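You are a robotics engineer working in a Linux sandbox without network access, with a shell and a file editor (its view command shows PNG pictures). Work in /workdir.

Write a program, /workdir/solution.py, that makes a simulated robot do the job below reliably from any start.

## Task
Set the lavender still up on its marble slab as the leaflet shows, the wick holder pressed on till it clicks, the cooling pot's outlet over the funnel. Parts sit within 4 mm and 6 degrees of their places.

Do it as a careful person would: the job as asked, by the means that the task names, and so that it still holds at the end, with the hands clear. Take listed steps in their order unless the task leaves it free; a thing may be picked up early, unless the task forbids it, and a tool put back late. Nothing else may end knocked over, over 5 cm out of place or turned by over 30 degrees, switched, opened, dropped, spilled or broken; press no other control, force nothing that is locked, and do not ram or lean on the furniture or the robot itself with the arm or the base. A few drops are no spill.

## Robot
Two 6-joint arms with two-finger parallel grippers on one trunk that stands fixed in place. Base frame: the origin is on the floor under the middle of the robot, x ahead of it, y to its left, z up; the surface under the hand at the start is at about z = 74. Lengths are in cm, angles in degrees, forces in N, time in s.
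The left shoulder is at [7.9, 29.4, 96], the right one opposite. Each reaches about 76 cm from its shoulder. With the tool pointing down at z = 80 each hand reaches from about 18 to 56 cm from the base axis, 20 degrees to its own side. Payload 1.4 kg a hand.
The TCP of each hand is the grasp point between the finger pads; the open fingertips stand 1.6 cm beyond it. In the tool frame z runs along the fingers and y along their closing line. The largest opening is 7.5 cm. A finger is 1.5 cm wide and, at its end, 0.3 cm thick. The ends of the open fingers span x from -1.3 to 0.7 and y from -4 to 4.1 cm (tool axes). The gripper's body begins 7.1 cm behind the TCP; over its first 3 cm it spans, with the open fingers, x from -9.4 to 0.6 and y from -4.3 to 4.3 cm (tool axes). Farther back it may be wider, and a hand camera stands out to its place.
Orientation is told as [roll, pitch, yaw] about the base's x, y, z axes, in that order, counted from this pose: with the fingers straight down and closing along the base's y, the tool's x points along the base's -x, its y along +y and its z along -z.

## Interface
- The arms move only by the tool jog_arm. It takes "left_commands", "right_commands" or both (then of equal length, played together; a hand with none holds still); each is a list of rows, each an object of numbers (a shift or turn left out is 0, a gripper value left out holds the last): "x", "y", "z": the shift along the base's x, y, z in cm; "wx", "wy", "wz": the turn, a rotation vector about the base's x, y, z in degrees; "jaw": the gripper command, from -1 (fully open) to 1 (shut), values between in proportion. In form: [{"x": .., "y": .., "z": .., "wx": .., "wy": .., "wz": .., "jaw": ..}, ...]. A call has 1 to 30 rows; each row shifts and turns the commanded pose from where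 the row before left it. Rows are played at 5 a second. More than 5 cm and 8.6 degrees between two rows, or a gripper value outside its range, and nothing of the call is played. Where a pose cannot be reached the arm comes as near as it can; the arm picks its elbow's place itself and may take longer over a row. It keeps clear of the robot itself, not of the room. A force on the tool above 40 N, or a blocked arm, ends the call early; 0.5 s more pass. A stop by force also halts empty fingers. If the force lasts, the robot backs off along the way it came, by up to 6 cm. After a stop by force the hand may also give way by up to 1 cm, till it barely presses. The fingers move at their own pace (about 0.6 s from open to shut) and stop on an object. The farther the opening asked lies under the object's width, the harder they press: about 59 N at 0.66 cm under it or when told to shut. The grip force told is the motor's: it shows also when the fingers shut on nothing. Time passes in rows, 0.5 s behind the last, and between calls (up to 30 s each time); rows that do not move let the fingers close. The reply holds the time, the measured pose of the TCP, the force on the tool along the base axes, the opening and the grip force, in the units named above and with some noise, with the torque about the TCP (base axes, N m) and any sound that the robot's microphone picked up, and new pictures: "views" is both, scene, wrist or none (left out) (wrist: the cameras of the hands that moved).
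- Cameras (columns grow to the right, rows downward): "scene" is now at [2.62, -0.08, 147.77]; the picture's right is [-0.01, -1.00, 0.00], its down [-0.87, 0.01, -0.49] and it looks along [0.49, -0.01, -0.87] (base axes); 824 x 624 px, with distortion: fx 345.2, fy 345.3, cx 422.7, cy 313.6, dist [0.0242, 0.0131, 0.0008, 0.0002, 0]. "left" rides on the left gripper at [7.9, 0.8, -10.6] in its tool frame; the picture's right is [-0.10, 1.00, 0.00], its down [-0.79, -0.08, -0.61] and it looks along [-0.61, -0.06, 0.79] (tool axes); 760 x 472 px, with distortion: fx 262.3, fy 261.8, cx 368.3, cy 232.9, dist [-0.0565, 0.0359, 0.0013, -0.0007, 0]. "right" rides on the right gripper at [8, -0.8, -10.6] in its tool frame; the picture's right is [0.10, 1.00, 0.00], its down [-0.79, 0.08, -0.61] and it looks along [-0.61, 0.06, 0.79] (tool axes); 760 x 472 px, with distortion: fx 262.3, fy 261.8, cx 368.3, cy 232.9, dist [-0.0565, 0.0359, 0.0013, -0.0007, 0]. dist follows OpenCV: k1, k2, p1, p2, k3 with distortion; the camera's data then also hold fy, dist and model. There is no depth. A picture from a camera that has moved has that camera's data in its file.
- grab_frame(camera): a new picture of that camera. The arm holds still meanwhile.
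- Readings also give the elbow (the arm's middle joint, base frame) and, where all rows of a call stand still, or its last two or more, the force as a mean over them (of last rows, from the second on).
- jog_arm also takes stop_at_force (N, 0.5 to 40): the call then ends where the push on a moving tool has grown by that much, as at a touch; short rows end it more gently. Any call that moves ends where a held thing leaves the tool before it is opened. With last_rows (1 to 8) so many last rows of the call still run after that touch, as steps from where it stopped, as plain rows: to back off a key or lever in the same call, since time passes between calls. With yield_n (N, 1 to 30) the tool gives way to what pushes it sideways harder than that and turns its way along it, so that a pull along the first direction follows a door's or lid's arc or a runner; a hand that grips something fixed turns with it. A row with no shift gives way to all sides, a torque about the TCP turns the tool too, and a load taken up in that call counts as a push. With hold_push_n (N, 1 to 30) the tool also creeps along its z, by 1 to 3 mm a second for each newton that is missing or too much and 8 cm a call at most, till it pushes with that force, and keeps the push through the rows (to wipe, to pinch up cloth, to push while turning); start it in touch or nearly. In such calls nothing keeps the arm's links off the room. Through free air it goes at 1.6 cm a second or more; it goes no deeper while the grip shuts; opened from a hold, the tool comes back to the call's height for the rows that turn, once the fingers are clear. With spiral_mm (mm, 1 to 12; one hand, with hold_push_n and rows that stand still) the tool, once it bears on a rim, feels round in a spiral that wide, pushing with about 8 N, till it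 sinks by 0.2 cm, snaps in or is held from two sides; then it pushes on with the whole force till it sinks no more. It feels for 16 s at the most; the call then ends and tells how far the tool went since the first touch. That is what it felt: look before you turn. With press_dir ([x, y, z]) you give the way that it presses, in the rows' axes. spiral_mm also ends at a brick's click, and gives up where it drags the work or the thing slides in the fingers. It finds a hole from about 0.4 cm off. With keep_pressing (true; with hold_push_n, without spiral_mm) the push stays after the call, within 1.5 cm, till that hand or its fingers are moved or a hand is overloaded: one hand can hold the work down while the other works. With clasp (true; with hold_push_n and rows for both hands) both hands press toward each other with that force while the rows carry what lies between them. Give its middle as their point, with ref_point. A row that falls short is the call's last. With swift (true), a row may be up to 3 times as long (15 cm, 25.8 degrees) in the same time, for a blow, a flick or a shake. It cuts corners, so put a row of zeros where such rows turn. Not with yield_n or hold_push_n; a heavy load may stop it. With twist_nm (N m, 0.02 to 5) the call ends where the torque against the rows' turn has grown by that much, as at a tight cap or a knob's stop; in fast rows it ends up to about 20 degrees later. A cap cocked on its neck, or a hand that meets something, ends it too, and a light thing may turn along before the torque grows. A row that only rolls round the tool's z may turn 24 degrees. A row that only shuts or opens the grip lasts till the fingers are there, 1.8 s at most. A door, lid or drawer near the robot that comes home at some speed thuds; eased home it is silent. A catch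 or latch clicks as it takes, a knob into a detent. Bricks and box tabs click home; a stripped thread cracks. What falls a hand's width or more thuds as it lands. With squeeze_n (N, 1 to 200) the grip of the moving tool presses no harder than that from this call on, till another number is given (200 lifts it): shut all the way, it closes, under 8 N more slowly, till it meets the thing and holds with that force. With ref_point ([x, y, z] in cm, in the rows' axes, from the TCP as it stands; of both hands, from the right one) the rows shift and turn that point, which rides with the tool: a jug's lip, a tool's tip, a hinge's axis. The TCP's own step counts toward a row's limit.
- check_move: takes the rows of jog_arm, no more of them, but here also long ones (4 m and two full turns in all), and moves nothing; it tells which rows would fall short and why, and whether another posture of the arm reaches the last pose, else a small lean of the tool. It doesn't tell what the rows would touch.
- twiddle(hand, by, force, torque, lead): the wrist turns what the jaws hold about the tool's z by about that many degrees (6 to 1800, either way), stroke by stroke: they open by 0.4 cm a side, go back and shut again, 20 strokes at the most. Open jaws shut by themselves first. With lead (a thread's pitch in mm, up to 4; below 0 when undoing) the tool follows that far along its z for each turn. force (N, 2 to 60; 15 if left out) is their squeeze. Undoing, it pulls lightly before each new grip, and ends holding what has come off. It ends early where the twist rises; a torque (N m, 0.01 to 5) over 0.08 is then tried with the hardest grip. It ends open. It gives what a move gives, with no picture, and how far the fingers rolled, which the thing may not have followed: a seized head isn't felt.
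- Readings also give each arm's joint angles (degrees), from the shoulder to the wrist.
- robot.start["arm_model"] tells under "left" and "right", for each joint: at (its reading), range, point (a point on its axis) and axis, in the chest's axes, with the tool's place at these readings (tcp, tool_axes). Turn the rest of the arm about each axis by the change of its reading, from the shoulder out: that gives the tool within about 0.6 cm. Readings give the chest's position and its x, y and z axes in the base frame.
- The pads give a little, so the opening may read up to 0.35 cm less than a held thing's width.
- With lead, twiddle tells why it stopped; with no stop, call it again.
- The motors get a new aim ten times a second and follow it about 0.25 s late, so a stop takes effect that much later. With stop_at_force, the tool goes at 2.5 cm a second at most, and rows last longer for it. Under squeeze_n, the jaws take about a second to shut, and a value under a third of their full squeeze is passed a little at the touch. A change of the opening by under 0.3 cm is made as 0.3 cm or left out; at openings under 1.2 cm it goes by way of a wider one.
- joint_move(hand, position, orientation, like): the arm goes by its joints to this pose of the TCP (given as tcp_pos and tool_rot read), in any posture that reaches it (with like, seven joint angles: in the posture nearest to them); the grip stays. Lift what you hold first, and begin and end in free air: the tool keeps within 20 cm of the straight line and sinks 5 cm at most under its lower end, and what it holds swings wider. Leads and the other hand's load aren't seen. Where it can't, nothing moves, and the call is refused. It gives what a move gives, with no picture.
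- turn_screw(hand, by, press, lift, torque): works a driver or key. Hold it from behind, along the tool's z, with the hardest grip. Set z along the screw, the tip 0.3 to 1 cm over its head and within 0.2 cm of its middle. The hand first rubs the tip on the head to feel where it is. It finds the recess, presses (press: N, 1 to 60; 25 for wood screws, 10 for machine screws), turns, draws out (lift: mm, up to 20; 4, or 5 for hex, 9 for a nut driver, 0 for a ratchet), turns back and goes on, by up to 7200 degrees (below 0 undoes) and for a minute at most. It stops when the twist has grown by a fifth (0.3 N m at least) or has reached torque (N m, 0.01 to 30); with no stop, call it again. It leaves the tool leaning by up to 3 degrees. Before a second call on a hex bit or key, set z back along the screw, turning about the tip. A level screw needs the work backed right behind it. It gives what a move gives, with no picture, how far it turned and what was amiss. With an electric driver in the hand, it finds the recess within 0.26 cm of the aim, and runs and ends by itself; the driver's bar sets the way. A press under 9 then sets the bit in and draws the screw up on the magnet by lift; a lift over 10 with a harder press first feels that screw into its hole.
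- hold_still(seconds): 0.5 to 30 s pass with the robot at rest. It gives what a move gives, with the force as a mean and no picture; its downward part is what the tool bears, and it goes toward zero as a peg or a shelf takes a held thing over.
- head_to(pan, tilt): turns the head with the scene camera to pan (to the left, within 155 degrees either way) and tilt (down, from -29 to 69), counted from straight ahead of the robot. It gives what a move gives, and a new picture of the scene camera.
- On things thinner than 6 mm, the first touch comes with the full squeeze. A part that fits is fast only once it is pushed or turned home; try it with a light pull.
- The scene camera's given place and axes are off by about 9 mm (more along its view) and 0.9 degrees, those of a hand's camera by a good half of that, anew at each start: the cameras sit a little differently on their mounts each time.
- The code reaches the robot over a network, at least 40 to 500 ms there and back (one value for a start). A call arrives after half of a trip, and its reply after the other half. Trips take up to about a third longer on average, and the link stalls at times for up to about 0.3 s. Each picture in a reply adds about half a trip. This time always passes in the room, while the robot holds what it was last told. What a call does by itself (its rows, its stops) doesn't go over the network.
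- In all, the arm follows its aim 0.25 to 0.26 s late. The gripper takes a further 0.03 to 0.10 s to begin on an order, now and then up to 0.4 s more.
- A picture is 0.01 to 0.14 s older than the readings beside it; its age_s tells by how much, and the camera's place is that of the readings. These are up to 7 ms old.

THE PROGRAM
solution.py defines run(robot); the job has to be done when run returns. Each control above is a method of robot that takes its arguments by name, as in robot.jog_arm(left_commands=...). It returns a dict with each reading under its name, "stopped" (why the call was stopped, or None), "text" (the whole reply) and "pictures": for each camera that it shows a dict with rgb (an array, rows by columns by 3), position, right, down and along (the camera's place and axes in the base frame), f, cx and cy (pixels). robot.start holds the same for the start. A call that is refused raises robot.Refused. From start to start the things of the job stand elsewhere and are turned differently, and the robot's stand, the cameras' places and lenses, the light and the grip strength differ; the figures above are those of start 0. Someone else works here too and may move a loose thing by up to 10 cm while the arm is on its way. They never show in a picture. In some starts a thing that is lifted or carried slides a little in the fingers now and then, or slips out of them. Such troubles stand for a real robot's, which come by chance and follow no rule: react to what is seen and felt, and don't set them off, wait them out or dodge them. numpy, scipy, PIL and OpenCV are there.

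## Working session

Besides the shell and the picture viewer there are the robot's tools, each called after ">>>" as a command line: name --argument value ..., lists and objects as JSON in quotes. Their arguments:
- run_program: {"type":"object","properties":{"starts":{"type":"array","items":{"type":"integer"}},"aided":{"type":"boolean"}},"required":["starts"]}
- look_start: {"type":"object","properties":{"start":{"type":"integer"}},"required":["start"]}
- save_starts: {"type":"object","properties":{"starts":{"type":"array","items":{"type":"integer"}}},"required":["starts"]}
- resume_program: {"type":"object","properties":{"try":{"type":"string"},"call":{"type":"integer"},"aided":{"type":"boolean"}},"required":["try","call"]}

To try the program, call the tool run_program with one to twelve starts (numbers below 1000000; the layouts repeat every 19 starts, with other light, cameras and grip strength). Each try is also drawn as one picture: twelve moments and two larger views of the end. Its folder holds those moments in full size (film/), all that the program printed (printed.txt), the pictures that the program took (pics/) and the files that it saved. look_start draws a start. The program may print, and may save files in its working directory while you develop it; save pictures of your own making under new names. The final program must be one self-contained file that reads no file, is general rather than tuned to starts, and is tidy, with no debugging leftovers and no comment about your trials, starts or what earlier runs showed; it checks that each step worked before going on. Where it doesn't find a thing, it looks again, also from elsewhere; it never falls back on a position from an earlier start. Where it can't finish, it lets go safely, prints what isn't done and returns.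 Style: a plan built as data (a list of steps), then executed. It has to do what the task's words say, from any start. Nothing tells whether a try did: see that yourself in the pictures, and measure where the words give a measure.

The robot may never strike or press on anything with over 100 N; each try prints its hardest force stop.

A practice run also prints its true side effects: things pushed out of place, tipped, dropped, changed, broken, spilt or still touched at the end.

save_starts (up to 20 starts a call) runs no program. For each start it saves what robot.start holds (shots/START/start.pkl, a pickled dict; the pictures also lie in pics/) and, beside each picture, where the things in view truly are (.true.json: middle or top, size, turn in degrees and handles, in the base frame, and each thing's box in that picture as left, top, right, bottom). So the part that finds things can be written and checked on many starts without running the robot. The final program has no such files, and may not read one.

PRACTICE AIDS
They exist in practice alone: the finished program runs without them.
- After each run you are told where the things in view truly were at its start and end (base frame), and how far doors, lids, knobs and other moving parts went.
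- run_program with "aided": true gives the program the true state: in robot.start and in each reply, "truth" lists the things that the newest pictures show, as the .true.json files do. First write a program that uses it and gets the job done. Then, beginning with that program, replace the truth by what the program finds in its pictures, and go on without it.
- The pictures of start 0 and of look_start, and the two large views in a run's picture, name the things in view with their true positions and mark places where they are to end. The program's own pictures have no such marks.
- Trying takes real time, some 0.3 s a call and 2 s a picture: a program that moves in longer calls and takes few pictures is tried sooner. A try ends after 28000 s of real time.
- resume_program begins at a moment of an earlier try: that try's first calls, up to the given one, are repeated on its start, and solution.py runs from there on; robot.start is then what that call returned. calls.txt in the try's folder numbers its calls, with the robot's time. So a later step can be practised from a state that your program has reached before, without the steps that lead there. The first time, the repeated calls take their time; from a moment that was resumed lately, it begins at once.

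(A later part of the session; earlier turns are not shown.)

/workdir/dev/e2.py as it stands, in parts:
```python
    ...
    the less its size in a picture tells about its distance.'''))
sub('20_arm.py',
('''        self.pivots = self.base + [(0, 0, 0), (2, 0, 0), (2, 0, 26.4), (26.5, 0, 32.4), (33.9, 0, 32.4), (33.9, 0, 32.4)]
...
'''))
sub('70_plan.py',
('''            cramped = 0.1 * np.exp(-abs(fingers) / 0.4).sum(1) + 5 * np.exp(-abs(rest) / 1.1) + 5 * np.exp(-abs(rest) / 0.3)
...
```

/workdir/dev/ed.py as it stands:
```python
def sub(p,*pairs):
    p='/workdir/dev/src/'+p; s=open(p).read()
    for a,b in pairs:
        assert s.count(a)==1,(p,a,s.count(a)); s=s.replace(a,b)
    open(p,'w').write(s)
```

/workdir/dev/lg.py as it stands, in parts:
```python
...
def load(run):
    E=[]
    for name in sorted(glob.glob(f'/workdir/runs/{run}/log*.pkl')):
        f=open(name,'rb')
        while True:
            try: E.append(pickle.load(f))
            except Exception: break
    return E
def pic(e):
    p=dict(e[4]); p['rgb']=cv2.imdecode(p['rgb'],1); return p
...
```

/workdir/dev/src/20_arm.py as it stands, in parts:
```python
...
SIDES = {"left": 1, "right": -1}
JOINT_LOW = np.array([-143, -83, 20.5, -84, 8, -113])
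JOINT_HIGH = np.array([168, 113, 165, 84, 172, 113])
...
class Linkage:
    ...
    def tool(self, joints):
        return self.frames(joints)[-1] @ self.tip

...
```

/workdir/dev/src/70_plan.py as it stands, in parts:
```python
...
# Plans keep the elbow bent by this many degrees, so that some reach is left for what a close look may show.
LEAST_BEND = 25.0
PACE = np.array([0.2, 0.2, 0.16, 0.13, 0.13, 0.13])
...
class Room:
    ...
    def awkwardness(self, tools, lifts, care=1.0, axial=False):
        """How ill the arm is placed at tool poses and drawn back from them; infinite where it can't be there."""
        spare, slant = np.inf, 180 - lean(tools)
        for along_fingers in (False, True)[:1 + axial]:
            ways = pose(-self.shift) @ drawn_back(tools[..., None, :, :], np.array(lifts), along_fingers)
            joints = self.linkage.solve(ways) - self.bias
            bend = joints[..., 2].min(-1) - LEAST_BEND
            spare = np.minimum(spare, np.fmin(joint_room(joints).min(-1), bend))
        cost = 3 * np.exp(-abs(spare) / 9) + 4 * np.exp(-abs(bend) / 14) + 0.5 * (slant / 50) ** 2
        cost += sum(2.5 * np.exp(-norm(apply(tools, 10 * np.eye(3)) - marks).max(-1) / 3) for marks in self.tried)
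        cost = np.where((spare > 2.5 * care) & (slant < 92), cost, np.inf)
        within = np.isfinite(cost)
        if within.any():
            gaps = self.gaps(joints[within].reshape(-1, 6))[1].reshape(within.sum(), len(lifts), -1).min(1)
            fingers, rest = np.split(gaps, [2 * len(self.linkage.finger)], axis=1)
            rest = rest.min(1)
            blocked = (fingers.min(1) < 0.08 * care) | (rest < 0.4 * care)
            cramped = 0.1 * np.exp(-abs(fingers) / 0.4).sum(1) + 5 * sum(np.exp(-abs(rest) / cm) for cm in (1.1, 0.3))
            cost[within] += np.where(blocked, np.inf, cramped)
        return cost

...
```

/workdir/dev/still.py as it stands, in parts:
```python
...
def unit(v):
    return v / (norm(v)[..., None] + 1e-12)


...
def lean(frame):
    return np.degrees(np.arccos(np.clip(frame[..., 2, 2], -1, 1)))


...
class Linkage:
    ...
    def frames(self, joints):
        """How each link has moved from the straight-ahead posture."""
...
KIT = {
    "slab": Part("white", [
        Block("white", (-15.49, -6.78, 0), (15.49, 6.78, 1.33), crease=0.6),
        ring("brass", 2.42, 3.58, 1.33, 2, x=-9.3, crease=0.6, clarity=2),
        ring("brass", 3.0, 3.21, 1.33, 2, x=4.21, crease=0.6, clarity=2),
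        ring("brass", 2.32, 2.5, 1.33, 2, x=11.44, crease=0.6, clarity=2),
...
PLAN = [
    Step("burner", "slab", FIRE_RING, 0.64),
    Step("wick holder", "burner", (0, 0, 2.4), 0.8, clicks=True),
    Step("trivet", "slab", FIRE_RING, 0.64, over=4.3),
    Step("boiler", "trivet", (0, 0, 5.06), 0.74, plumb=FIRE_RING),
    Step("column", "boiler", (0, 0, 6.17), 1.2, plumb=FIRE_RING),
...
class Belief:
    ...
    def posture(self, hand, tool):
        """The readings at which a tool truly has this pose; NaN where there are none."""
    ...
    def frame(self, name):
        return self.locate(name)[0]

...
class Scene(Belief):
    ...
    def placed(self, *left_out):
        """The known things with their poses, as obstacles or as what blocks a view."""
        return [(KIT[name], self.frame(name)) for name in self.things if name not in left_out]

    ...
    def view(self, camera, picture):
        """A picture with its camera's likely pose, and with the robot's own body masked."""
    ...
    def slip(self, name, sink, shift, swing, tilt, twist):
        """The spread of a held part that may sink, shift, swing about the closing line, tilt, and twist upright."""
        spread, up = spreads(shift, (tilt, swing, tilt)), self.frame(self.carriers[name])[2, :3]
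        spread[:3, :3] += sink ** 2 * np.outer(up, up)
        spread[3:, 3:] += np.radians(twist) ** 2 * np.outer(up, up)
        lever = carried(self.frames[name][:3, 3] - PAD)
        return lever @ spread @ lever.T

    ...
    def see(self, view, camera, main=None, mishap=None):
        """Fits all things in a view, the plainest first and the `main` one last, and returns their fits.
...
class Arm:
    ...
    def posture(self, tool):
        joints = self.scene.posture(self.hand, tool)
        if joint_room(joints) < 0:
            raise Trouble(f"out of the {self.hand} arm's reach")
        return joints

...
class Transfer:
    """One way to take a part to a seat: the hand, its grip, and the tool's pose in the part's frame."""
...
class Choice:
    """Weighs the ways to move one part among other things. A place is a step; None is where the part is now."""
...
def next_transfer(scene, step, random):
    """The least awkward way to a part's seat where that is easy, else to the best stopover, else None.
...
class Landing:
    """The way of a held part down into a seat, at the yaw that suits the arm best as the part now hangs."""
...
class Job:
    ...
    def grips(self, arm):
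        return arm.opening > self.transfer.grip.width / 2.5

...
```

```bash
cd /workdir/dev; export OMP_NUM_THREADS=1 OPENBLAS_NUM_THREADS=1; cp ../runs/045_start2000/solution.py ../solution.py; for s in 162 2005 200 124; do echo == $s; grep '^\[' ../runs/054_start$s/printed.txt; done; cat > t61.py <<'EOF'
from lg import *
import still as S,time
np.set_printoptions(precision=2,suppress=True,linewidth=220,sign=' ')
for run in ('044_start105','039_start67'):
    E=load(run); k=0
    for e in E:
        if e[0]=='see' and e[2]=='thermometer' and 'take_hold' in e[10] and 'slide' not in e[10] and k<1:
            sc0=pickle.loads(e[5]); 
            if 'thermometer' not in sc0.things: continue
            k+=1
            for d in (72.1,72.4,72.6,72.75,72.9,73.05):
                sc=pickle.loads(e[5]); sc.tried=[]; sc.edge=33.; F=sc.frames['thermometer']; r=F[:2,3]-(6,-30); F[:2,3]=(6,-30)+unit(r)*d
                t=next_transfer(sc,PLAN[-1],np.random.default_rng(0)); c=S.Choice(sc,'thermometer',sc.placed('thermometer'))
                print(run,e[1],d,f'effort {c.effort:.1f}',t and f'{t.cost:.1f} onto "{t.step.onto}" m{t.grip.meagre} p{180-lean(t.tool):.1f}',sc.frame('pipe rest')[:2,3],sc.errors['right'][S.BASE])
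EOF
python t61.py; python t54.py 054 105 29 143 48 2>&1 | sed -e 's/ base .*bias/ bias/' | cut -c1-200 | awk '/==/{n=0} n++<12'
```

```text
== 162
[47] goal [ 49.9 -34.7  74. ]
[52] gripped pipe rest 2.51 m 0 elbow 69.1
[57] Trouble with the thermometer: the thermometer stands elsewhere than it seemed.
[69] gripped thermometer 2.87 m 2 elbow 25.9
[84] gripped thermometer 2.87 m 1 elbow 112.4
== 2005
[47] goal [ 49.9 -34.7  74. ]
[53] gripped pipe rest 2.51 m 0 elbow 68.3
[58] Trouble with the thermometer: the thermometer stands elsewhere than it seemed.
[70] gripped thermometer 2.81 m 2 elbow 20.0
[71] Trouble with the thermometer: the thermometer hangs so that it can't be put in its place.
[89] gripped thermometer 2.91 m 0 elbow 90.4
[100] Trouble with the thermometer: the thermometer is not where it should be.
== 200
[48] goal [ 49.9 -34.7  74. ]
[55] gripped pipe rest 2.51 m 0 elbow 68.4
[60] Trouble with the thermometer: the thermometer stands elsewhere than it seemed.
[64] Trouble with the thermometer: the thermometer stands elsewhere than it seemed.
[66] Trouble with the thermometer: no arm can take the thermometer to its place.
[73] Trouble with the thermometer: out of the right arm's reach.
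[75] Trouble with the thermometer: no arm can take the thermometer to its place.
[92] Trouble with the thermometer: the fingers did not close on the thermometer as they should.
[111] Trouble with the thermometer: the thermometer stands elsewhere than it seemed.
== 124
[47] goal [ 35.4 -15.4  74. ]
[52] gripped pipe rest 2.5 m 0 elbow 70.1
[57] Trouble with the thermometer: the thermometer stands elsewhere than it seemed.
[58] Trouble with the thermometer: no arm can take the thermometer to its place.
[64] Trouble with the thermometer: the thermometer stands elsewhere than it seemed.
[68] Trouble with the thermometer: the thermometer stands elsewhere than it seemed.
[70] Trouble with the thermometer: no arm can take the thermometer to its place.
[87] Trouble with the thermometer: the thermometer stands elsewhere than it seemed.
[99] Trouble with the thermometer: the fingers did not close on the thermometer as they should.
[113] Trouble with the thermometer: the thermometer is not where it should be.
044_start105 284 72.1 effort 13.0 13.9 onto "pipe" m2 p58.0 [ 55.95 -34.89] [-0.36 -0.21  0.15]
044_start105 284 72.4 effort 15.1 16.1 onto "pipe" m2 p58.7 [ 55.95 -34.89] [-0.36 -0.21  0.15]
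044_start105 284 72.6 effort 16.8 17.7 onto "pipe" m2 p58.7 [ 55.95 -34.89] [-0.36 -0.21  0.15]
044_start105 284 72.75 effort 18.7 19.6 onto "pipe" m2 p59.3 [ 55.95 -34.89] [-0.36 -0.21  0.15]
044_start105 284 72.9 effort inf None [ 55.95 -34.89] [-0.36 -0.21  0.15]
044_start105 284 73.05 effort inf None [ 55.95 -34.89] [-0.36 -0.21  0.15]
039_start67 297 72.1 effort 13.2 14.1 onto "pipe" m2 p58.0 [ 55.89 -35.28] [-0.39 -0.38  0.16]
039_start67 297 72.4 effort 15.4 16.3 onto "pipe" m2 p58.7 [ 55.89 -35.28] [-0.39 -0.38  0.16]
039_start67 297 72.6 effort 17.1 18.1 onto "pipe" m2 p58.7 [ 55.89 -35.28] [-0.39 -0.38  0.16]
039_start67 297 72.75 effort inf None [ 55.89 -35.28] [-0.39 -0.38  0.16]
039_start67 297 72.9 effort inf None [ 55.89 -35.28] [-0.39 -0.38  0.16]
039_start67 297 73.05 effort inf None [ 55.89 -35.28] [-0.39 -0.38  0.16]
== 105
  PLAN 15.9 m2 p57.0
   see 62 d 72.06->72.52 z 74.01 q 0.49 eye z 7.5 sd [ 0.23  0.05  0.09] bias [-0.3   0.42 -2.13]  | 14.8 p58.7 el29 | 14.8 p58.7 el29
   Trouble with the thermometer: the thermometer stands elsewhere than it seemed.
  PLAN 22.2 m2 p58.0
   see 66 d 72.52->72.61 z 74.01 q 0.53 eye z 5.6 sd [ 0.24  0.05  0.06] bias [-0.28  0.43 -2.15]  | 15.4 p58.7 el28 | 15.4 p58.7 el28
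   Trouble with the thermometer: the thermometer stands elsewhere than it seemed.
   Trouble with the thermometer: no arm can take the thermometer to its place.
   see 71 d 72.35->72.18 z 74.00 q 0.69 eye z 74.8 sd [ 0.3   0.47  0.38] bias [-0.99  0.44 -2.66]  | 12.7 p58.0 el32 | 12.7 p58.0 el32
  PLAN 20.9 m2 p57.0
   see 74 d 72.18->72.54 z 74.00 q 0.43 eye z 7.6 sd [ 0.25  0.05  0.1 ] bias [-0.27  0.42 -2.14]  | 15.1 p58.7 el29 | 15.1 p58.7 el29
   Trouble with the thermometer: the thermometer stands elsewhere than it seemed.
== 29
  PLAN 17.1 m2 p57.0
   see 61 d 72.30->72.88 z 74.00 q 0.53 eye z 6.7 sd [ 0.26  0.06  0.08] bias [-0.46  0.88 -2.35]  | 17.6 p59.3 el28 | 17.6 p59.3 el28
   Trouble with the thermometer: the thermometer stands elsewhere than it seemed.
   Trouble with the thermometer: no arm can take the thermometer to its place.
   see 65 d 72.91->72.67 z 74.00 q 0.71 eye z 73.4 sd [ 0.32  0.48  0.39] bias [-1.66  0.83 -2.66]  | 15.4 p58.7 el29 | 15.4 p58.7 el29
   Trouble with the thermometer: no arm can take the thermometer to its place.
   see 66 d 72.91->72.67 z 74.00 q 0.73 eye z 73.4 sd [ 0.32  0.48  0.39] bias [-1.66  0.81 -2.65]  | 15.3 p58.7 el29 | 15.3 p58.7 el29
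  PLAN 5.2 m1 p90.0
   see 72 d 52.79->54.16 z 77.64 q 0.22 eye z 10.4 sd [ 0.15  0.49  0.18] bias [-0.92  0.93 -2.58]  | inf | inf
   Trouble with the thermometer: the thermometer stands elsewhere than it seemed.
  PLAN 4.6 m1 p105.0
== 143
  PLAN 15.8 m2 p57.0
   see 59 d 72.18->72.74 z 74.01 q 0.52 eye z 6.3 sd [ 0.25  0.04  0.07] bias [-0.33  0.5  -2.15]  | 15.4 p58.7 el28 | 15.4 p58.7 el28
   Trouble with the thermometer: the thermometer stands elsewhere than it seemed.
   Trouble with the thermometer: no arm can take the thermometer to its place.
   see 64 d 72.49->72.28 z 74.00 q 0.73 eye z 73.5 sd [ 0.32  0.47  0.38] bias [-1.1   0.48 -2.68]  | 12.6 p58.0 el32 | 12.6 p58.0 el32
  PLAN 18.7 m2 p57.0
   see 67 d 72.28->72.63 z 74.00 q 0.49 eye z 7.7 sd [ 0.2   0.05  0.08] bias [-0.33  0.46 -2.11]  | 14.8 p58.7 el30 | 14.8 p58.7 el30
   Trouble with the thermometer: the thermometer stands elsewhere than it seemed.
  PLAN 24.2 m2 p58.0
   see 71 d 72.63->72.74 z 74.00 q 0.64 eye z 5.1 sd [ 0.25  0.04  0.06] bias [-0.32  0.47 -2.14]  | 15.5 p58.7 el28 | 15.5 p58.7 el28
   Trouble with the thermometer: the thermometer stands elsewhere than it seemed.
== 48
  PLAN 16.4 m2 p57.0
   see 61 d 72.04->72.67 z 74.00 q 0.51 eye z 7.3 sd [ 0.24  0.05  0.09] bias [-0.45  0.7  -2.23]  | 17.4 p59.3 el28 | 17.4 p59.3 el28
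   Trouble with the thermometer: the thermometer stands elsewhere than it seemed.
   Trouble with the thermometer: no arm can take the thermometer to its place.
   see 66 d 72.57->72.24 z 74.00 q 0.63 eye z 74.2 sd [ 0.32  0.48  0.38] bias [-1.39  0.65 -2.91]  | 13.5 p58.0 el30 | 13.5 p58.0 el30
  PLAN 20.8 m2 p58.0
   see 69 d 72.24->72.55 z 74.00 q 0.45 eye z 7.4 sd [ 0.24  0.06  0.09] bias [-0.44  0.67 -2.21]  | 15.9 p58.7 el27 | 15.9 p58.7 el27
   Trouble with the thermometer: the thermometer stands elsewhere than it seemed.
   Trouble with the thermometer: no arm can take the thermometer to its place.
   see 74 d 72.57->72.26 z 74.00 q 0.63 eye z 74.2 sd [ 0.31  0.48  0.38] bias [-1.39  0.63 -2.91]  | 13.7 p58.0 el29 | 13.7 p58.0 el29
  PLAN 2.8 m0 p47.0
```

```bash
cd /workdir/dev; export OMP_NUM_THREADS=1 OPENBLAS_NUM_THREADS=1; python - <<'EOF'
from ed import sub
sub('20_arm.py',("-83, 20.5, -84","-83, 19, -84"))
sub('70_plan.py',("LEAST_BEND = 25.0","LEAST_BEND = 23.0"),("+ 4 * np.exp(-abs(bend) / 14)","+ 4.6 * np.exp(-abs(bend) / 14)"))
EOF
./build.sh; (timeout 170 python fake.py 3 > /tmp/fake.txt 2>&1 &); python t61.py; cat > t62.py <<'EOF'
from lg import *
import still as S,types
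base=[e for e in load('044_start105') if e[0]=='see' and e[2]=='thermometer' and 'take_hold' in e[10] and 'slide' not in e[10]][0]
for s in (86,2005,162):
    E=load(f'054_start{s}'); e=[e for e in E if e[0]=='see' and e[2]=='thermometer' and 'pick/watch' in e[10]][0]
    h=pickle.loads(e[5]); v=h.view(e[3],pic(e)); h.see(v,e[3],'thermometer',h.slip('thermometer',0.5,(0.2,0.1,0.2),9,6,0))
    sc=pickle.loads(base[5]); sc.tried=[]; sc.carriers['thermometer']='right'; sc.frames['thermometer']=h.frames['thermometer']
    L=S.Landing(types.SimpleNamespace(scene=sc,hand='right'),S.Transfer(0,PLAN[-1],'right',KIT['thermometer'].grips[2]))
    print(s,'landing cost',round(L.cost,2),'pitch',round(180-lean(L.tool(0)),1),'lean in hand',round(lean(h.frame('thermometer')),1),np.round(sc.posture('right',L.tool(0))))
EOF
python t62.py; awk 'length>120' still.py | wc -l; python -m pyflakes still.py 2>&1 | head -3; grep -nE "open\(|pickle|truth|VARIANT|import " still.py; diff <(cat ../runs/045_start2000/solution.py) still.py
```

```text
044_start105 284 72.1 effort 12.7 13.6 onto "pipe" m1 p58.0 [ 55.95 -34.89] [-0.36 -0.21  0.15]
044_start105 284 72.4 effort 14.7 15.6 onto "pipe" m2 p58.0 [ 55.95 -34.89] [-0.36 -0.21  0.15]
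044_start105 284 72.6 effort 16.3 17.2 onto "pipe" m2 p58.7 [ 55.95 -34.89] [-0.36 -0.21  0.15]
044_start105 284 72.75 effort 18.2 19.1 onto "pipe" m2 p59.3 [ 55.95 -34.89] [-0.36 -0.21  0.15]
044_start105 284 72.9 effort inf None [ 55.95 -34.89] [-0.36 -0.21  0.15]
044_start105 284 73.05 effort inf None [ 55.95 -34.89] [-0.36 -0.21  0.15]
039_start67 297 72.1 effort 12.9 13.8 onto "pipe" m2 p58.0 [ 55.89 -35.28] [-0.39 -0.38  0.16]
039_start67 297 72.4 effort 14.9 15.8 onto "pipe" m2 p58.0 [ 55.89 -35.28] [-0.39 -0.38  0.16]
039_start67 297 72.6 effort 16.6 17.5 onto "pipe" m2 p58.7 [ 55.89 -35.28] [-0.39 -0.38  0.16]
039_start67 297 72.75 effort inf None [ 55.89 -35.28] [-0.39 -0.38  0.16]
039_start67 297 72.9 effort inf None [ 55.89 -35.28] [-0.39 -0.38  0.16]
039_start67 297 73.05 effort inf None [ 55.89 -35.28] [-0.39 -0.38  0.16]
86 landing cost 0.85 pitch 58.2 lean in hand 1.2 [ 28.   4. 107.  14.  78.  -8.]
2005 landing cost 0.84 pitch 56.8 lean in hand 1.6 [ 27.   6. 105.  17.  73. -12.]
162 landing cost 0.87 pitch 59.0 lean in hand 2.7 [ 32.   3. 108.  12.  89.  -1.]
0
python3.13: No module named pyflakes
10:from collections import Counter, defaultdict
11:from contextlib import suppress
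12:from copy import deepcopy
13:from dataclasses import dataclass, replace
14:from functools import cache, cached_property
15:from itertools import chain, islice, product
17:import cv2
18:import numpy as np
19:from numpy.lib.stride_tricks import sliding_window_view
20:from scipy.linalg import block_diag
21:from scipy.ndimage import gaussian_filter1d, map_coordinates
22:from scipy.optimize import linear_sum_assignment
23:from scipy.sparse.csgraph import dijkstra
24:from scipy.spatial.transform import Rotation
1259:            self.open(hand, ARM_SPREAD)
1262:    def open(self, name, spread):
1273:        self.open(name, spread)
310c310
< JOINT_LOW = np.array([-143, -83, 25, -84, 8, -113])
---
> JOINT_LOW = np.array([-143, -83, 19, -84, 8, -113])
434c434
< PITCHES = np.r_[-180:16:15, 25, 35, 42, 47, 50, 52, 54, 55, 56, 58, 59.5, 61, 65, 70, 75:180:15]
---
> PITCHES = np.r_[-180:16:15, 25, 35, 42, 47, 50, 52, 54, 55, 56, 57, 58, 58.7, 59.3, 60, 61, 65, 70, 75:180:15]
557c557,558
<         Lathe("steel", [(0, 0), (0.16, 0), (0.27, 0.2), (0.27, 1.2, 0), (1.49, 1.2), (1.48, 2.3), (0, 2.3)]),
---
>         Lathe("steel", [(0, 0), (0.16, 0), (0.27, 0.2), (0.27, 1.2, 0), (1.49, 1.2), (1.48, 2.3), (1.37, 2.3, 1),
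>                         (0, 2.3)]),
559,560c560,561
<     ], [Grip(3.05, 0.7, squeeze=22), *(Grip(3.05, tips, squeeze=22, meagre=1) for tips in (1.45, 1.8)),
<         Grip(3.05, 1.45, squeeze=22, meagre=2, bite=0.6)], weight=0.25, lies=(42, 90)),
---
>     ], [Grip(3.05, tips, squeeze=22, meagre=meagre) for meagre, tips in enumerate((0.7, 1.4, 1.4))],
>         weight=0.25, lies=(42, 90)),
1365c1366,1367
<     It also keeps the scores of the yaws that are still `unsure`, and the hands and tool poses `tried` for gripping.
---
>     It also keeps the scores of the yaws that are still `unsure`, the hands and tool poses `tried` for gripping,
>     and the x of the table's near `edge`.
1371c1373
<         self.things, self.unsure, self.tried = [], {}, []
---
>         self.things, self.unsure, self.tried, self.edge = [], {}, [], 33.0
1380a1383,1387
>     def clearance(self, points, *left_out):
>         """How far points are from the other things, and from a strip along the table's near edge."""
>         gaps = [part.distance(local(frame, points)) for part, frame in self.placed(*left_out)]
>         return np.min([points[:, 0] - self.edge - 2.5, *gaps], axis=0)
> 
1399a1407,1410
>     def see_edge(self, view):
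>         spots = table_spots(view)
>         self.edge = max(spots[abs(spots[:, 1] - y) < 3, 0].min(initial=self.edge) for y in (-30, 0, 30))
> 
1513a1525,1526
> # The bend of the elbow, in degrees, below which an arm counts as stretched.
> STRETCHED = 38.0
1530a1544,1547
>     @property
>     def stretched(self):
>         return self.command[2] < STRETCHED
> 
1583c1600
<         """Plays one row for each command, comes to rest and, if asked, takes a picture."""
---
>         """Plays one row for each command, comes to rest (a stretched arm takes longer) and may take a picture."""
1589c1606,1607
<         rows += [{"z": 0.0}] * (1 + look)
---
>         self.command = commands[-1]
>         rows += [{"z": 0.0}] * (1 + look + 5 * int(self.stretched))
1592d1609
<         self.command = commands[-1]
1655c1672,1673
<         Each joint that moves adds its own jitter. Returns the weighted error that is left.
---
>         Each joint that moves adds its own jitter; a stretched elbow, which moves in coarse steps, is left alone.
>         Returns the weighted error that is left.
1662c1680
<             used = np.array(list(product((0, 1), repeat=6)))
---
>             used = np.array([each for each in product((0, 1), repeat=6) if not (each[2] and self.stretched)])
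1666c1684
<             noise = np.diag(JITTER ** 2) + inverse @ COMMAND_NOISE @ inverse.T
---
>             noise = np.diag(JITTER ** 2) + (0 if self.stretched else inverse @ COMMAND_NOISE @ inverse.T)
1685a1704,1705
> # Plans keep the elbow bent by this many degrees, so that some reach is left for what a close look may show.
> LEAST_BEND = 23.0
1730,1732c1750,1752
<             spare = np.minimum(spare, joint_room(joints).min(-1))
<         bend = joints[..., 2].min(-1) - JOINT_LOW[2]
<         cost = 3 * np.exp(-abs(spare) / 9) + 4 * np.exp(-abs(bend) / 14) + 0.5 * (slant / 50) ** 2
---
>             bend = joints[..., 2].min(-1) - LEAST_BEND
>             spare = np.minimum(spare, np.fmin(joint_room(joints).min(-1), bend))
>         cost = 3 * np.exp(-abs(spare) / 9) + 4.6 * np.exp(-abs(bend) / 14) + 0.5 * (slant / 50) ** 2
1860c1880
<         gap = min(other.distance(local(frame, swept)).min() for other, frame in scene.placed("pipe rest"))
---
>         gap = scene.clearance(swept, "pipe rest").min()
1875,1876c1895
<         skin = apply(seat(scene, stop), KIT[name].skin)
<         if all(other.distance(local(frame, skin)).min() > 2.5 for other, frame in scene.placed(name, stop.onto)):
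---
>         if scene.clearance(apply(seat(scene, stop), KIT[name].skin), name, stop.onto).min() > 2.5:
1986c2005,2006
<         self.cost, self.turn, self.aside = costs.min(), turns[costs.argmin()], np.zeros(3)
---
>         self.cost, self.turn = costs.min(), turns[costs.argmin()]
>         self.aside = self.short = np.zeros(3)
1994c2014
<         return pose(self.aside) @ goal
---
>         return pose(self.aside - self.short) @ goal
2016c2036
<         It aims a little short, because the soft wrist lets a part that meets something slide outward.
---
>         Till it is in, it aims a little short, because the soft wrist lets a part that meets something slide outward.
2021c2041
<         self.aside = aside - 0.06 * unit(yielding) * LEVEL
---
>         self.aside, self.short = aside, 0.06 * unit(yielding) * LEVEL
2033a2054
>                 self.short = np.zeros(3)
2052a2074,2075
> # How much the errors of a hand's place and turn count when it closes on a part.
> GRIP_WEIGHTS = np.array([1, 1.2, 0.8, 3, 3, 3])
2258a2282
>         self.scene.see_edge(self.first_view)
2268a2293,2310
>     def line_up(self, arm, tool):
>         """Trims the open hand about the part.
> 
>         A stretched arm moves coarsely, so it is trimmed only till a picture shows that the tips will catch the part.
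>         """
>         name, leeway = self.transfer.step.part, 0.4 - 0.11 * self.transfer.grip.meagre
>         if not arm.stretched:
>             return arm.trim(tool(0), PAD, GRIP_WEIGHTS, 0.17, tries=3)
>         for _ in range(7):
>             arm.look()
>             self.study(arm, name)
>             off = (apply(arm.tool, PAD) - apply(tool(0), PAD))[0]
>             _, aside, along = off @ arm.tool[:3, :3]
>             if max(abs(aside) - 0.08, -along, off[2] - 0.12, norm(off) - 0.5) < leeway:
>                 return
>             arm.trim(tool(0), PAD, GRIP_WEIGHTS, 0, tries=1)
>         raise Trouble(f"the hand does not line up with the {name}")
> 
2289c2331
<         arm.trim(tool(0), PAD, np.array([1, 1.2, 0.8, 3, 3, 3]), 0.17, tries=3)
---
>         self.line_up(arm, tool)
2419,2420c2461
<         middles = apply(held, KIT[name].middle)[:, 0]
<         gaps = np.min([part.distance(local(frame, middles)) for part, frame in room.things], axis=0) - KIT[name].radius
---
>         gaps = self.scene.clearance(apply(held, KIT[name].middle)[:, 0], name) - KIT[name].radius
```

```bash
cd /workdir/dev; sleep 45; tail -15 /tmp/fake.txt | cut -c1-200; cp -r src src_v16; cp still.py ../solution.py; cp still.py v16.py; cd /tmp && python -c "
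import importlib.util,sys
s=importlib.util.spec_from_file_location('solution','/workdir/solution.py'); m=importlib.util.module_from_spec(s); sys.modules['solution']=m; s.loader.exec_module(m); print('imports', len(m.PLAN))"
```

```text
3 bul35 wil15 trl15 bol25 col25 sil35 dol35 flr47 fur47 per35 por42 cor47 pir50 thr42 [The still is set up.] | sim 492 calls 260 pics 110 cpu 95 low (np.float64(0.21), 39, 'pipe') ['wick holder:[-0.31
imports 14
```

>>> run_program --starts '[2010,2011,2012,2013,2014,2015,2016,2017,2018,2024]'

```text
start 2010: the program ran to its end; ended at 776 s after 307 calls; force stops 0; side effects: none; picture: runs/055_start2010/film.png
truly, at the start (base frame, cm): marble slab middle [32.8, -5.7, 75.0], turned -56.0 degrees; spirit burner middle [31.1, 27.1, 75.6], turned -154.0 degrees; iron trivet middle [30.4, 16.9, 76.9], turned -91.0 degrees; copper boiler middle [43.5, 21.5, 77.7], turned 27.0 degrees; copper column middle [31.6, 49.2, 76.8], turned 119.0 degrees; lavender sieve middle [22.8, 36.2, 77.0], turned -81.0 degrees; onion dome middle [42.5, 44.3, 77.3], turned -164.0 degrees; scent flask middle [54.1, -20.5, 76.5], turned 86.0 degrees; little funnel middle [53.1, -5.4, 75.4], turned -92.0 degrees; walnut pedestal middle [31.0, -37.6, 77.5], turned 70.0 degrees; cooling pot middle [41.7, -29.8, 77.7], turned -89.0 degrees; cooling coil middle [37.1, -54.2, 79.2], turned 10.0 degrees; swan neck pipe middle [59.2, -38.1, 79.4], turned -88.0 degrees; still thermometer middle [63.8, -21.1, 75.1], turned 80.0 degrees; wick holder middle [55.2, 36.2, 74.9], turned 135.0 degrees; pipe holder middle [56.7, -38.2, 77.2], turned -88.0 degrees
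truly, at the end (base frame, cm): marble slab middle [32.8, -5.7, 75.0], turned -56.0 degrees; iron trivet middle [27.4, 2.0, 78.3], turned -55.0 degrees; copper boiler middle [27.3, 2.0, 84.1], turned -16.0 degrees; copper column middle [27.3, 1.9, 89.4], turned -38.0 degrees; onion dome middle [27.3, 1.8, 94.6], turned 179.0 degrees; scent flask middle [39.3, -15.1, 77.9], turned 155.0 degrees; little funnel middle [39.3, -15.1, 80.6], turned -46.0 degrees; walnut pedestal middle [35.1, -9.2, 78.9], turned -1.0 degrees; cooling pot middle [36.2, -10.9, 85.5], turned -56.0 degrees; cooling coil middle [35.2, -9.2, 87.9], turned 59.0 degrees; swan neck pipe middle [31.2, -3.7, 96.7], turned -55.0 degrees; still thermometer middle [27.3, 1.9, 101.5], turned 120.0 degrees; pipe holder middle [56.7, -38.2, 77.2], turned -88.0 degrees
Trouble with the pedestal: stopped in row 6 (right hand): the held thing left the tool; the commanded pose is now the measured one.
The still is set up.

start 2011: the program ran to its end; ended at 724 s after 274 calls; force stops 0; side effects: none; picture: runs/055_start2011/film.png
truly, at the start (base frame, cm): marble slab middle [42.5, -15.0, 75.0], turned -90.0 degrees; spirit burner middle [46.8, 32.1, 75.6], turned -40.0 degrees; iron trivet middle [26.2, -23.2, 76.9], turned -136.0 degrees; copper boiler middle [52.9, 9.1, 77.7], turned -86.0 degrees; copper column middle [56.6, -2.1, 76.8], turned 78.0 degrees; lavender sieve middle [66.6, 19.5, 77.0], turned 87.0 degrees; onion dome middle [34.2, 26.7, 77.3], turned -64.0 degrees; scent flask middle [35.7, -53.4, 76.5], turned 116.0 degrees; little funnel middle [56.6, -32.3, 75.4], turned 114.0 degrees; walnut pedestal middle [43.7, -51.4, 77.5], turned 104.0 degrees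; cooling pot middle [36.7, -39.9, 77.7], turned -56.0 degrees; cooling coil middle [42.1, -62.1, 79.2], turned -148.0 degrees; swan neck pipe middle [57.5, -50.1, 79.4], turned -95.0 degrees; still thermometer middle [73.4, -38.7, 75.1], turned -5.0 degrees; wick holder middle [33.0, 9.4, 74.9], turned -35.0 degrees; pipe holder middle [55.0, -49.9, 77.2], turned -95.0 degrees
truly, at the end (base frame, cm): marble slab middle [42.5, -15.0, 75.0], turned -90.0 degrees; spirit burner middle [42.4, -5.8, 77.0], turned -38.0 degrees; iron trivet middle [42.4, -5.8, 78.3], turned 0.0 degrees; copper boiler middle [42.4, -5.8, 84.1], turned -109.0 degrees; copper column middle [42.5, -5.8, 89.4], turned 58.0 degrees; onion dome middle [42.4, -5.8, 94.6], turned -170.0 degrees; scent flask middle [42.6, -26.4, 77.9], turned 170.0 degrees; little funnel middle [42.6, -26.3, 80.6], turned 172.0 degrees; walnut pedestal middle [42.5, -19.3, 78.9], turned 139.0 degrees; cooling pot middle [42.4, -21.2, 85.5], turned -91.0 degrees; cooling coil middle [42.5, -19.2, 87.9], turned -99.0 degrees; swan neck pipe middle [42.5, -12.5, 96.7], turned -90.0 degrees; still thermometer middle [42.4, -5.7, 101.5], turned 39.0 degrees; pipe holder middle [55.0, -49.9, 77.2], turned -95.0 degrees; spindle holder middle [37.5, 80.5, 76.2], turned -90.0 degrees
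The still is set up.

start 2012: the program ran to its end; ended at 715 s after 298 calls; force stops 0; side effects: none; picture: runs/055_start2012/film.png
truly, at the start (base frame, cm): marble slab middle [44.9, -10.5, 75.0], turned -87.0 degrees; spirit burner middle [51.2, 51.7, 75.6], turned -68.0 degrees; iron trivet middle [33.0, 15.8, 76.9], turned 10.0 degrees; copper boiler middle [47.6, 15.7, 77.7], turned -36.0 degrees; copper column middle [61.1, 29.3, 76.8], turned -148.0 degrees; lavender sieve middle [38.2, 38.3, 77.0], turned -139.0 degrees; onion dome middle [62.4, 14.9, 77.3], turned 153.0 degrees; scent flask middle [68.3, -21.3, 76.5], turned -96.0 degrees; little funnel middle [59.8, -7.6, 75.4], turned -141.0 degrees; walnut pedestal middle [30.3, -22.4, 77.5], turned -9.0 degrees; cooling pot middle [37.4, -43.6, 77.7], turned -101.0 degrees; cooling coil middle [48.7, -44.8, 79.2], turned -118.0 degrees; swan neck pipe middle [62.5, -37.1, 79.4], turned -91.0 degrees; still thermometer middle [44.1, -32.7, 75.1], turned 33.0 degrees; wick holder middle [73.3, 27.7, 74.9], turned -79.0 degrees; pipe holder middle [60.0, -37.1, 77.2], turned -91.0 degrees
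truly, at the end (base frame, cm): marble slab middle [44.9, -10.5, 75.0], turned -87.0 degrees; spirit burner middle [44.4, -1.2, 77.0], turned -131.0 degrees; iron trivet middle [44.5, -1.3, 78.3], turned 93.0 degrees; copper boiler middle [44.4, -1.3, 84.1], turned -66.0 degrees; copper column middle [44.4, -1.3, 89.4], turned 172.0 degrees; onion dome middle [44.4, -1.3, 94.6], turned 130.0 degrees; scent flask middle [45.6, -21.9, 77.9], turned -140.0 degrees; little funnel middle [45.6, -21.8, 80.6], turned -103.0 degrees; walnut pedestal middle [45.3, -14.7, 78.9], turned -180.0 degrees; cooling pot middle [45.4, -16.6, 85.5], turned -88.0 degrees; cooling coil middle [45.3, -14.6, 87.9], turned -53.0 degrees; swan neck pipe middle [44.8, -8.0, 96.7], turned -86.0 degrees; still thermometer middle [44.4, -1.2, 101.5], turned 17.0 degrees; pipe holder middle [59.9, -37.1, 77.2], turned -91.0 degrees
The still is set up.

start 2013: the program ran to its end; ended at 635 s after 274 calls; force stops 0; side effects: none; picture: runs/055_start2013/film.png
truly, at the start (base frame, cm): marble slab middle [48.6, -7.8, 75.0], turned -45.0 degrees; spirit burner middle [69.6, 23.7, 75.6], turned 70.0 degrees; iron trivet middle [42.4, 14.9, 76.9], turned -11.0 degrees; copper boiler middle [56.8, 19.5, 77.7], turned 29.0 degrees; copper column middle [46.3, 32.6, 76.8], turned 23.0 degrees; lavender sieve middle [36.1, 33.9, 77.0], turned -138.0 degrees; onion dome middle [38.1, 48.2, 77.3], turned -86.0 degrees; scent flask middle [30.6, -30.0, 76.5], turned -148.0 degrees; little funnel middle [49.6, -54.6, 75.4], turned 29.0 degrees; walnut pedestal middle [39.5, -31.2, 77.5], turned -97.0 degrees; cooling pot middle [49.6, -32.6, 77.7], turned -100.0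 degrees; cooling coil middle [50.3, -45.2, 79.2], turned 124.0 degrees; swan neck pipe middle [64.8, -38.4, 79.4], turned -82.0 degrees; still thermometer middle [38.4, -46.0, 75.1], turned -1.0 degrees; wick holder middle [53.4, 37.9, 74.9], turned 32.0 degrees; pipe holder middle [62.3, -38.8, 77.2], turned -82.0 degrees
truly, at the end (base frame, cm): marble slab middle [48.6, -7.8, 75.0], turned -45.0 degrees; spirit burner middle [42.0, -1.3, 77.0], turned 86.0 degrees; iron trivet middle [41.9, -1.3, 78.3], turned -45.0 degrees; copper boiler middle [42.0, -1.3, 84.1], turned -6.0 degrees; copper column middle [42.0, -1.4, 89.4], turned -73.0 degrees; onion dome middle [41.9, -1.4, 94.6], turned 144.0 degrees; scent flask middle [56.7, -15.9, 77.9], turned 154.0 degrees; little funnel middle [56.7, -15.8, 80.6], turned 51.0 degrees; walnut pedestal middle [51.5, -10.8, 78.9], turned -20.0 degrees; cooling pot middle [52.9, -12.2, 85.5], turned -46.0 degrees; cooling coil middle [51.5, -10.8, 87.9], turned -160.0 degrees; swan neck pipe middle [46.6, -6.0, 96.7], turned -44.0 degrees; still thermometer middle [41.8, -1.3, 101.5], turned -1.0 degrees; wick holder middle [42.0, -1.3, 78.8], turned 42.0 degrees
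The still is set up.

start 2014: the program ran to its end; ended at 754 s after 286 calls; force stops 0; side effects: none; picture: runs/055_start2014/film.png
truly, at the start (base frame, cm): marble slab middle [42.3, -1.5, 75.0], turned -89.0 degrees; spirit burner middle [42.2, 45.5, 75.6], turned 84.0 degrees; iron trivet middle [46.1, 26.9, 76.9], turned 87.0 degrees; copper boiler middle [30.5, 38.3, 77.7], turned 32.0 degrees; copper column middle [34.1, 22.7, 76.8], turned 107.0 degrees; lavender sieve middle [56.4, 23.6, 77.0], turned 87.0 degrees; onion dome middle [57.9, 7.6, 77.3], turned 147.0 degrees; scent flask middle [33.2, -25.2, 76.5], turned -1.0 degrees; little funnel middle [30.2, -19.0, 75.4], turned 141.0 degrees; walnut pedestal middle [53.9, -3.6, 77.5], turned 4.0 degrees; cooling pot middle [44.4, -38.0, 77.7], turned 66.0 degrees; cooling coil middle [33.5, -42.2, 79.2], turned -99.0 degrees; swan neck pipe middle [58.8, -37.1, 79.4], turned -89.0 degrees; still thermometer middle [60.8, -22.9, 75.1], turned 95.0 degrees; wick holder middle [32.1, 12.2, 74.9], turned -21.0 degrees; pipe holder middle [56.3, -37.2, 77.2], turned -89.0 degrees
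truly, at the end (base frame, cm): marble slab middle [42.3, -1.5, 75.0], turned -89.0 degrees; spirit burner middle [42.3, 7.8, 77.0], turned 49.0 degrees; iron trivet middle [42.1, 7.9, 78.3], turned 91.0 degrees; copper boiler middle [42.1, 7.9, 84.1], turned -94.0 degrees; copper column middle [42.2, 7.9, 89.4], turned 15.0 degrees; onion dome middle [42.1, 7.9, 94.6], turned 154.0 degrees; scent flask middle [42.5, -12.8, 77.9], turned 95.0 degrees; little funnel middle [42.5, -12.8, 80.6], turned -138.0 degrees; walnut pedestal middle [42.4, -5.6, 78.9], turned 39.0 degrees; cooling pot middle [42.4, -7.6, 85.5], turned -90.0 degrees; cooling coil middle [42.3, -5.6, 87.9], turned -99.0 degrees; swan neck pipe middle [42.2, 1.1, 96.7], turned -89.0 degrees; still thermometer middle [42.0, 7.9, 101.5], turned 150.0 degrees; pipe holder middle [56.2, -37.2, 77.2], turned -89.0 degrees
Trouble with the pedestal: the pedestal is not where it should be.
The still is set up.

start 2015: the program ran to its end; ended at 840 s after 307 calls; force stops 0; side effects: none; picture: runs/055_start2015/film.png
truly, at the start (base frame, cm): marble slab middle [43.8, -0.4, 75.0], turned -162.0 degrees; spirit burner middle [53.5, 33.5, 75.6], turned 15.0 degrees; iron trivet middle [33.1, 21.4, 76.9], turned 118.0 degrees; copper boiler middle [47.2, 22.1, 77.7], turned -84.0 degrees; copper column middle [45.0, 47.6, 76.8], turned 82.0 degrees; lavender sieve middle [44.0, 37.1, 77.0], turned -63.0 degrees; onion dome middle [66.6, 27.6, 77.3], turned 28.0 degrees; scent flask middle [44.5, -19.9, 76.5], turned -41.0 degrees; little funnel middle [55.4, -15.8, 75.4], turned -117.0 degrees; walnut pedestal middle [44.9, -35.1, 77.5], turned 31.0 degrees; cooling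 pot middle [32.3, -41.9, 77.7], turned 27.0 degrees; cooling coil middle [33.3, -20.9, 79.2], turned -58.0 degrees; swan neck pipe middle [60.8, -40.4, 79.4], turned -103.0 degrees; still thermometer middle [58.6, -22.8, 75.1], turned -125.0 degrees; wick holder middle [27.7, 39.4, 74.9], turned 93.0 degrees; pipe holder middle [58.3, -39.8, 77.2], turned -103.0 degrees
truly, at the end (base frame, cm): marble slab middle [43.8, -0.4, 75.0], turned -162.0 degrees; spirit burner middle [52.7, 2.4, 77.0], turned -23.0 degrees; iron trivet middle [52.7, 2.5, 78.3], turned -162.0 degrees; copper boiler middle [52.7, 2.4, 84.1], turned -147.0 degrees; copper column middle [52.7, 2.3, 89.4], turned -16.0 degrees; onion dome middle [52.7, 2.3, 94.6], turned 4.0 degrees; scent flask middle [33.0, -3.8, 77.9], turned -13.0 degrees; little funnel middle [32.9, -3.8, 80.6], turned -13.0 degrees; walnut pedestal middle [39.8, -1.6, 78.9], turned 144.0 degrees; cooling pot middle [37.9, -2.3, 85.5], turned -162.0 degrees; cooling coil middle [39.8, -1.6, 87.9], turned -108.0 degrees; swan neck pipe middle [46.2, 0.3, 96.7], turned -163.0 degrees; still thermometer middle [52.7, 2.3, 101.5], turned -123.0 degrees; wick holder middle [52.7, 2.4, 78.7], turned 118.0 degrees; pipe holder middle [58.4, -39.8, 77.2], turned -103.0 degrees
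The still is set up.

start 2016: the program ran to its end; ended at 791 s after 310 calls; force stops 0; side effects: none; picture: runs/055_start2016/film.png
truly, at the start (base frame, cm): marble slab middle [47.8, 9.4, 75.0], turned -90.0 degrees; spirit burner middle [61.4, 30.6, 75.6], turned -160.0 degrees; iron trivet middle [33.6, 18.0, 76.9], turned -35.0 degrees; copper boiler middle [49.5, 38.5, 77.7], turned -85.0 degrees; copper column middle [36.3, 32.3, 76.8], turned -143.0 degrees; lavender sieve middle [46.3, 59.2, 77.0], turned -136.0 degrees; onion dome middle [60.9, 53.7, 77.3], turned -89.0 degrees; scent flask middle [50.0, -12.5, 76.5], turned 1.0 degrees; little funnel middle [73.3, -14.8, 75.4], turned -150.0 degrees; walnut pedestal middle [44.2, -43.0, 77.5], turned -159.0 degrees; cooling pot middle [42.6, -24.2, 77.7], turned 37.0 degrees; cooling coil middle [55.5, -38.8, 79.2], turned -177.0 degrees; swan neck pipe middle [63.2, -20.1, 79.4], turned -93.0 degrees; still thermometer middle [40.9, -12.0, 75.1], turned 159.0 degrees; wick holder middle [34.0, 48.7, 74.9], turned 105.0 degrees; pipe holder middle [60.7, -19.9, 77.2], turned -93.0 degrees
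truly, at the end (base frame, cm): marble slab middle [47.8, 9.4, 75.0], turned -90.0 degrees; spirit burner middle [47.9, 18.6, 77.0], turned 120.0 degrees; iron trivet middle [47.8, 18.8, 78.3], turned -90.0 degrees; copper boiler middle [47.8, 18.7, 84.1], turned -97.0 degrees; copper column middle [47.8, 18.6, 89.4], turned -92.0 degrees; onion dome middle [47.9, 18.6, 94.6], turned -128.0 degrees; scent flask middle [47.8, -1.9, 77.9], turned 30.0 degrees; little funnel middle [47.9, -1.9, 80.6], turned -85.0 degrees; walnut pedestal middle [47.8, 5.2, 78.9], turned -144.0 degrees; cooling pot middle [47.8, 3.3, 85.5], turned -91.0 degrees; cooling coil middle [47.8, 5.2, 87.9], turned -105.0 degrees; swan neck pipe middle [47.9, 12.0, 96.7], turned -90.0 degrees; still thermometer middle [47.9, 18.8, 101.5], turned -171.0 degrees
The still is set up.

start 2017: the program ran to its end; ended at 737 s after 308 calls; force stops 0; side effects: none; picture: runs/055_start2017/film.png
truly, at the start (base frame, cm): marble slab middle [47.2, 3.2, 75.0], turned 5.0 degrees; spirit burner middle [62.1, 17.9, 75.6], turned 169.0 degrees; iron trivet middle [37.4, 17.8, 76.9], turned 90.0 degrees; copper boiler middle [51.7, 19.3, 77.7], turned -109.0 degrees; copper column middle [35.8, 30.6, 76.8], turned 55.0 degrees; lavender sieve middle [46.2, 47.9, 77.0], turned -63.0 degrees; onion dome middle [63.0, 31.7, 77.3], turned -84.0 degrees; scent flask middle [54.6, -17.0, 76.5], turned -62.0 degrees; little funnel middle [48.7, -52.3, 75.4], turned -66.0 degrees; walnut pedestal middle [37.8, -25.3, 77.5], turned -84.0 degrees; cooling pot middle [49.2, -32.7, 77.7], turned -94.0 degrees; cooling coil middle [38.7, -40.5, 79.2], turned -3.0 degrees; swan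 neck pipe middle [66.7, -40.7, 79.4], turned -104.0 degrees; still thermometer middle [60.4, -24.2, 75.1], turned -75.0 degrees; wick holder middle [47.7, 33.7, 74.9], turned -63.0 degrees; pipe holder middle [64.2, -40.1, 77.2], turned -104.0 degrees
truly, at the end (base frame, cm): marble slab middle [47.2, 3.2, 75.0], turned 5.0 degrees; spirit burner middle [37.9, 2.4, 77.0], turned -171.0 degrees; iron trivet middle [38.0, 2.2, 78.3], turned 5.0 degrees; copper boiler middle [38.0, 2.2, 84.1], turned -158.0 degrees; copper column middle [38.0, 2.2, 89.4], turned 87.0 degrees; onion dome middle [38.0, 2.2, 94.6], turned -130.0 degrees; scent flask middle [58.6, 4.3, 77.9], turned -20.0 degrees; little funnel middle [58.5, 4.3, 80.6], turned -41.0 degrees; walnut pedestal middle [51.5, 3.6, 78.9], turned 42.0 degrees; cooling pot middle [53.4, 3.8, 85.5], turned 5.0 degrees; cooling coil middle [51.4, 3.6, 87.9], turned 7.0 degrees; swan neck pipe middle [44.7, 3.0, 96.7], turned 6.0 degrees; still thermometer middle [37.9, 2.3, 101.5], turned -59.0 degrees
Trouble with the pot: stopped in row 6 (right hand): the held thing left the tool; the commanded pose is now the measured one.
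The still is set up.

start 2018: the program ran to its end; ended at 672 s after 290 calls; force stops 0; side effects: none; picture: runs/055_start2018/film.png
truly, at the start (base frame, cm): marble slab middle [38.6, 0.4, 75.0], turned -90.0 degrees; spirit burner middle [24.4, 23.2, 75.6], turned -155.0 degrees; iron trivet middle [38.3, 23.2, 76.9], turned 164.0 degrees; copper boiler middle [54.4, 30.8, 77.7], turned -4.0 degrees; copper column middle [62.7, 42.3, 76.8], turned -54.0 degrees; lavender sieve middle [40.1, 34.9, 77.0], turned 68.0 degrees; onion dome middle [52.4, 15.4, 77.3], turned -91.0 degrees; scent flask middle [37.3, -22.7, 76.5], turned 113.0 degrees; little funnel middle [47.7, -19.9, 75.4], turned -76.0 degrees; walnut pedestal middle [51.6, -4.6, 77.5], turned 81.0 degrees; cooling pot middle [24.3, -22.9, 77.7], turned 65.0 degrees; cooling coil middle [38.0, -36.9, 79.2], turned 173.0 degrees; swan neck pipe middle [51.5, -34.5, 79.4], turned -92.0 degrees; still thermometer middle [67.5, -34.3, 75.1], turned -65.0 degrees; wick holder middle [24.3, 44.4, 74.9], turned 44.0 degrees; pipe holder middle [49.0, -34.4, 77.2], turned -92.0 degrees
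truly, at the end (base frame, cm): marble slab middle [38.6, 0.4, 75.0], turned -90.0 degrees; iron trivet middle [38.4, 9.6, 78.3], turned -180.0 degrees; copper boiler middle [38.5, 9.6, 84.1], turned -47.0 degrees; copper column middle [38.5, 9.5, 89.4], turned -119.0 degrees; onion dome middle [38.5, 9.6, 94.6], turned -89.0 degrees; scent flask middle [38.5, -11.0, 77.9], turned -169.0 degrees; little funnel middle [38.5, -11.0, 80.6], turned -91.0 degrees; walnut pedestal middle [38.7, -3.8, 78.9], turned 110.0 degrees; cooling pot middle [38.7, -5.7, 85.5], turned -89.0 degrees; cooling coil middle [38.7, -3.8, 87.9], turned 164.0 degrees; swan neck pipe middle [38.6, 2.9, 96.7], turned -89.0 degrees; still thermometer middle [38.6, 9.7, 101.5], turned -7.0 degrees; pipe holder middle [48.9, -34.4, 77.2], turned -92.0 degrees
Trouble with the trivet: the trivet is not where it should be.
The still is set up.

start 2024: the program ran to its end; ended at 910 s after 351 calls; force stops 0; side effects: none; picture: runs/055_start2024/film.png
truly, at the start (base frame, cm): marble slab middle [46.1, -13.7, 75.0], turned -87.0 degrees; spirit burner middle [43.3, 40.5, 75.6], turned -68.0 degrees; iron trivet middle [44.1, 14.3, 76.9], turned 82.0 degrees; copper boiler middle [56.3, 14.7, 77.7], turned -88.0 degrees; copper column middle [67.9, 27.1, 76.8], turned 163.0 degrees; lavender sieve middle [33.0, 22.7, 77.0], turned 168.0 degrees; onion dome middle [55.5, 26.1, 77.3], turned 91.0 degrees; scent flask middle [42.3, -37.6, 76.5], turned -73.0 degrees; little funnel middle [50.5, -37.7, 75.4], turned -24.0 degrees; walnut pedestal middle [33.2, -23.1, 77.5], turned -175.0 degrees; cooling pot middle [61.5, -18.0, 77.7], turned 68.0 degrees;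 cooling coil middle [36.3, -53.1, 79.2], turned -56.0 degrees; swan neck pipe middle [63.5, -43.0, 79.4], turned -90.0 degrees; still thermometer middle [76.6, -38.8, 75.1], turned 100.0 degrees; wick holder middle [61.1, 0.0, 74.9], turned -10.0 degrees; pipe holder middle [61.0, -43.0, 77.2], turned -90.0 degrees
truly, at the end (base frame, cm): marble slab middle [46.1, -13.7, 75.0], turned -87.0 degrees; spirit burner middle [45.7, -4.5, 77.0], turned 176.0 degrees; iron trivet middle [45.5, -4.4, 78.3], turned 91.0 degrees; copper boiler middle [45.6, -4.5, 84.1], turned -120.0 degrees; copper column middle [45.5, -4.5, 89.4], turned 150.0 degrees; onion dome middle [45.5, -4.5, 94.6], turned 26.0 degrees; scent flask middle [46.7, -25.0, 77.9], turned -50.0 degrees; little funnel middle [46.7, -25.0, 80.6], turned 45.0 degrees; walnut pedestal middle [46.3, -17.9, 78.9], turned 129.0 degrees; cooling pot middle [46.3, -19.9, 85.5], turned -88.0 degrees; cooling coil middle [46.3, -17.9, 87.9], turned 48.0 degrees; swan neck pipe middle [45.9, -11.2, 96.7], turned -87.0 degrees; still thermometer middle [77.4, -39.2, 75.0], turned 126.0 degrees; pipe holder middle [59.8, -42.6, 77.2], turned -89.0 degrees
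Trouble with the thermometer: out of the right arm's reach.
Trouble with the thermometer: stopped in row 4 (right hand): the held thing left the tool; the commanded pose is now the measured one.
Trouble with the thermometer: no arm can take the thermometer to its place.
Trouble with the thermometer: no arm can take the thermometer to its place.
Trouble with the thermometer: no arm can take the thermometer to its place.
Trouble with the thermometer: no arm can take the thermometer to its place.
Trouble with the thermometer: no arm can take the thermometer to its place.
Stopped: the thermometer does not get to its place.
Not done: thermometer onto pipe.
```

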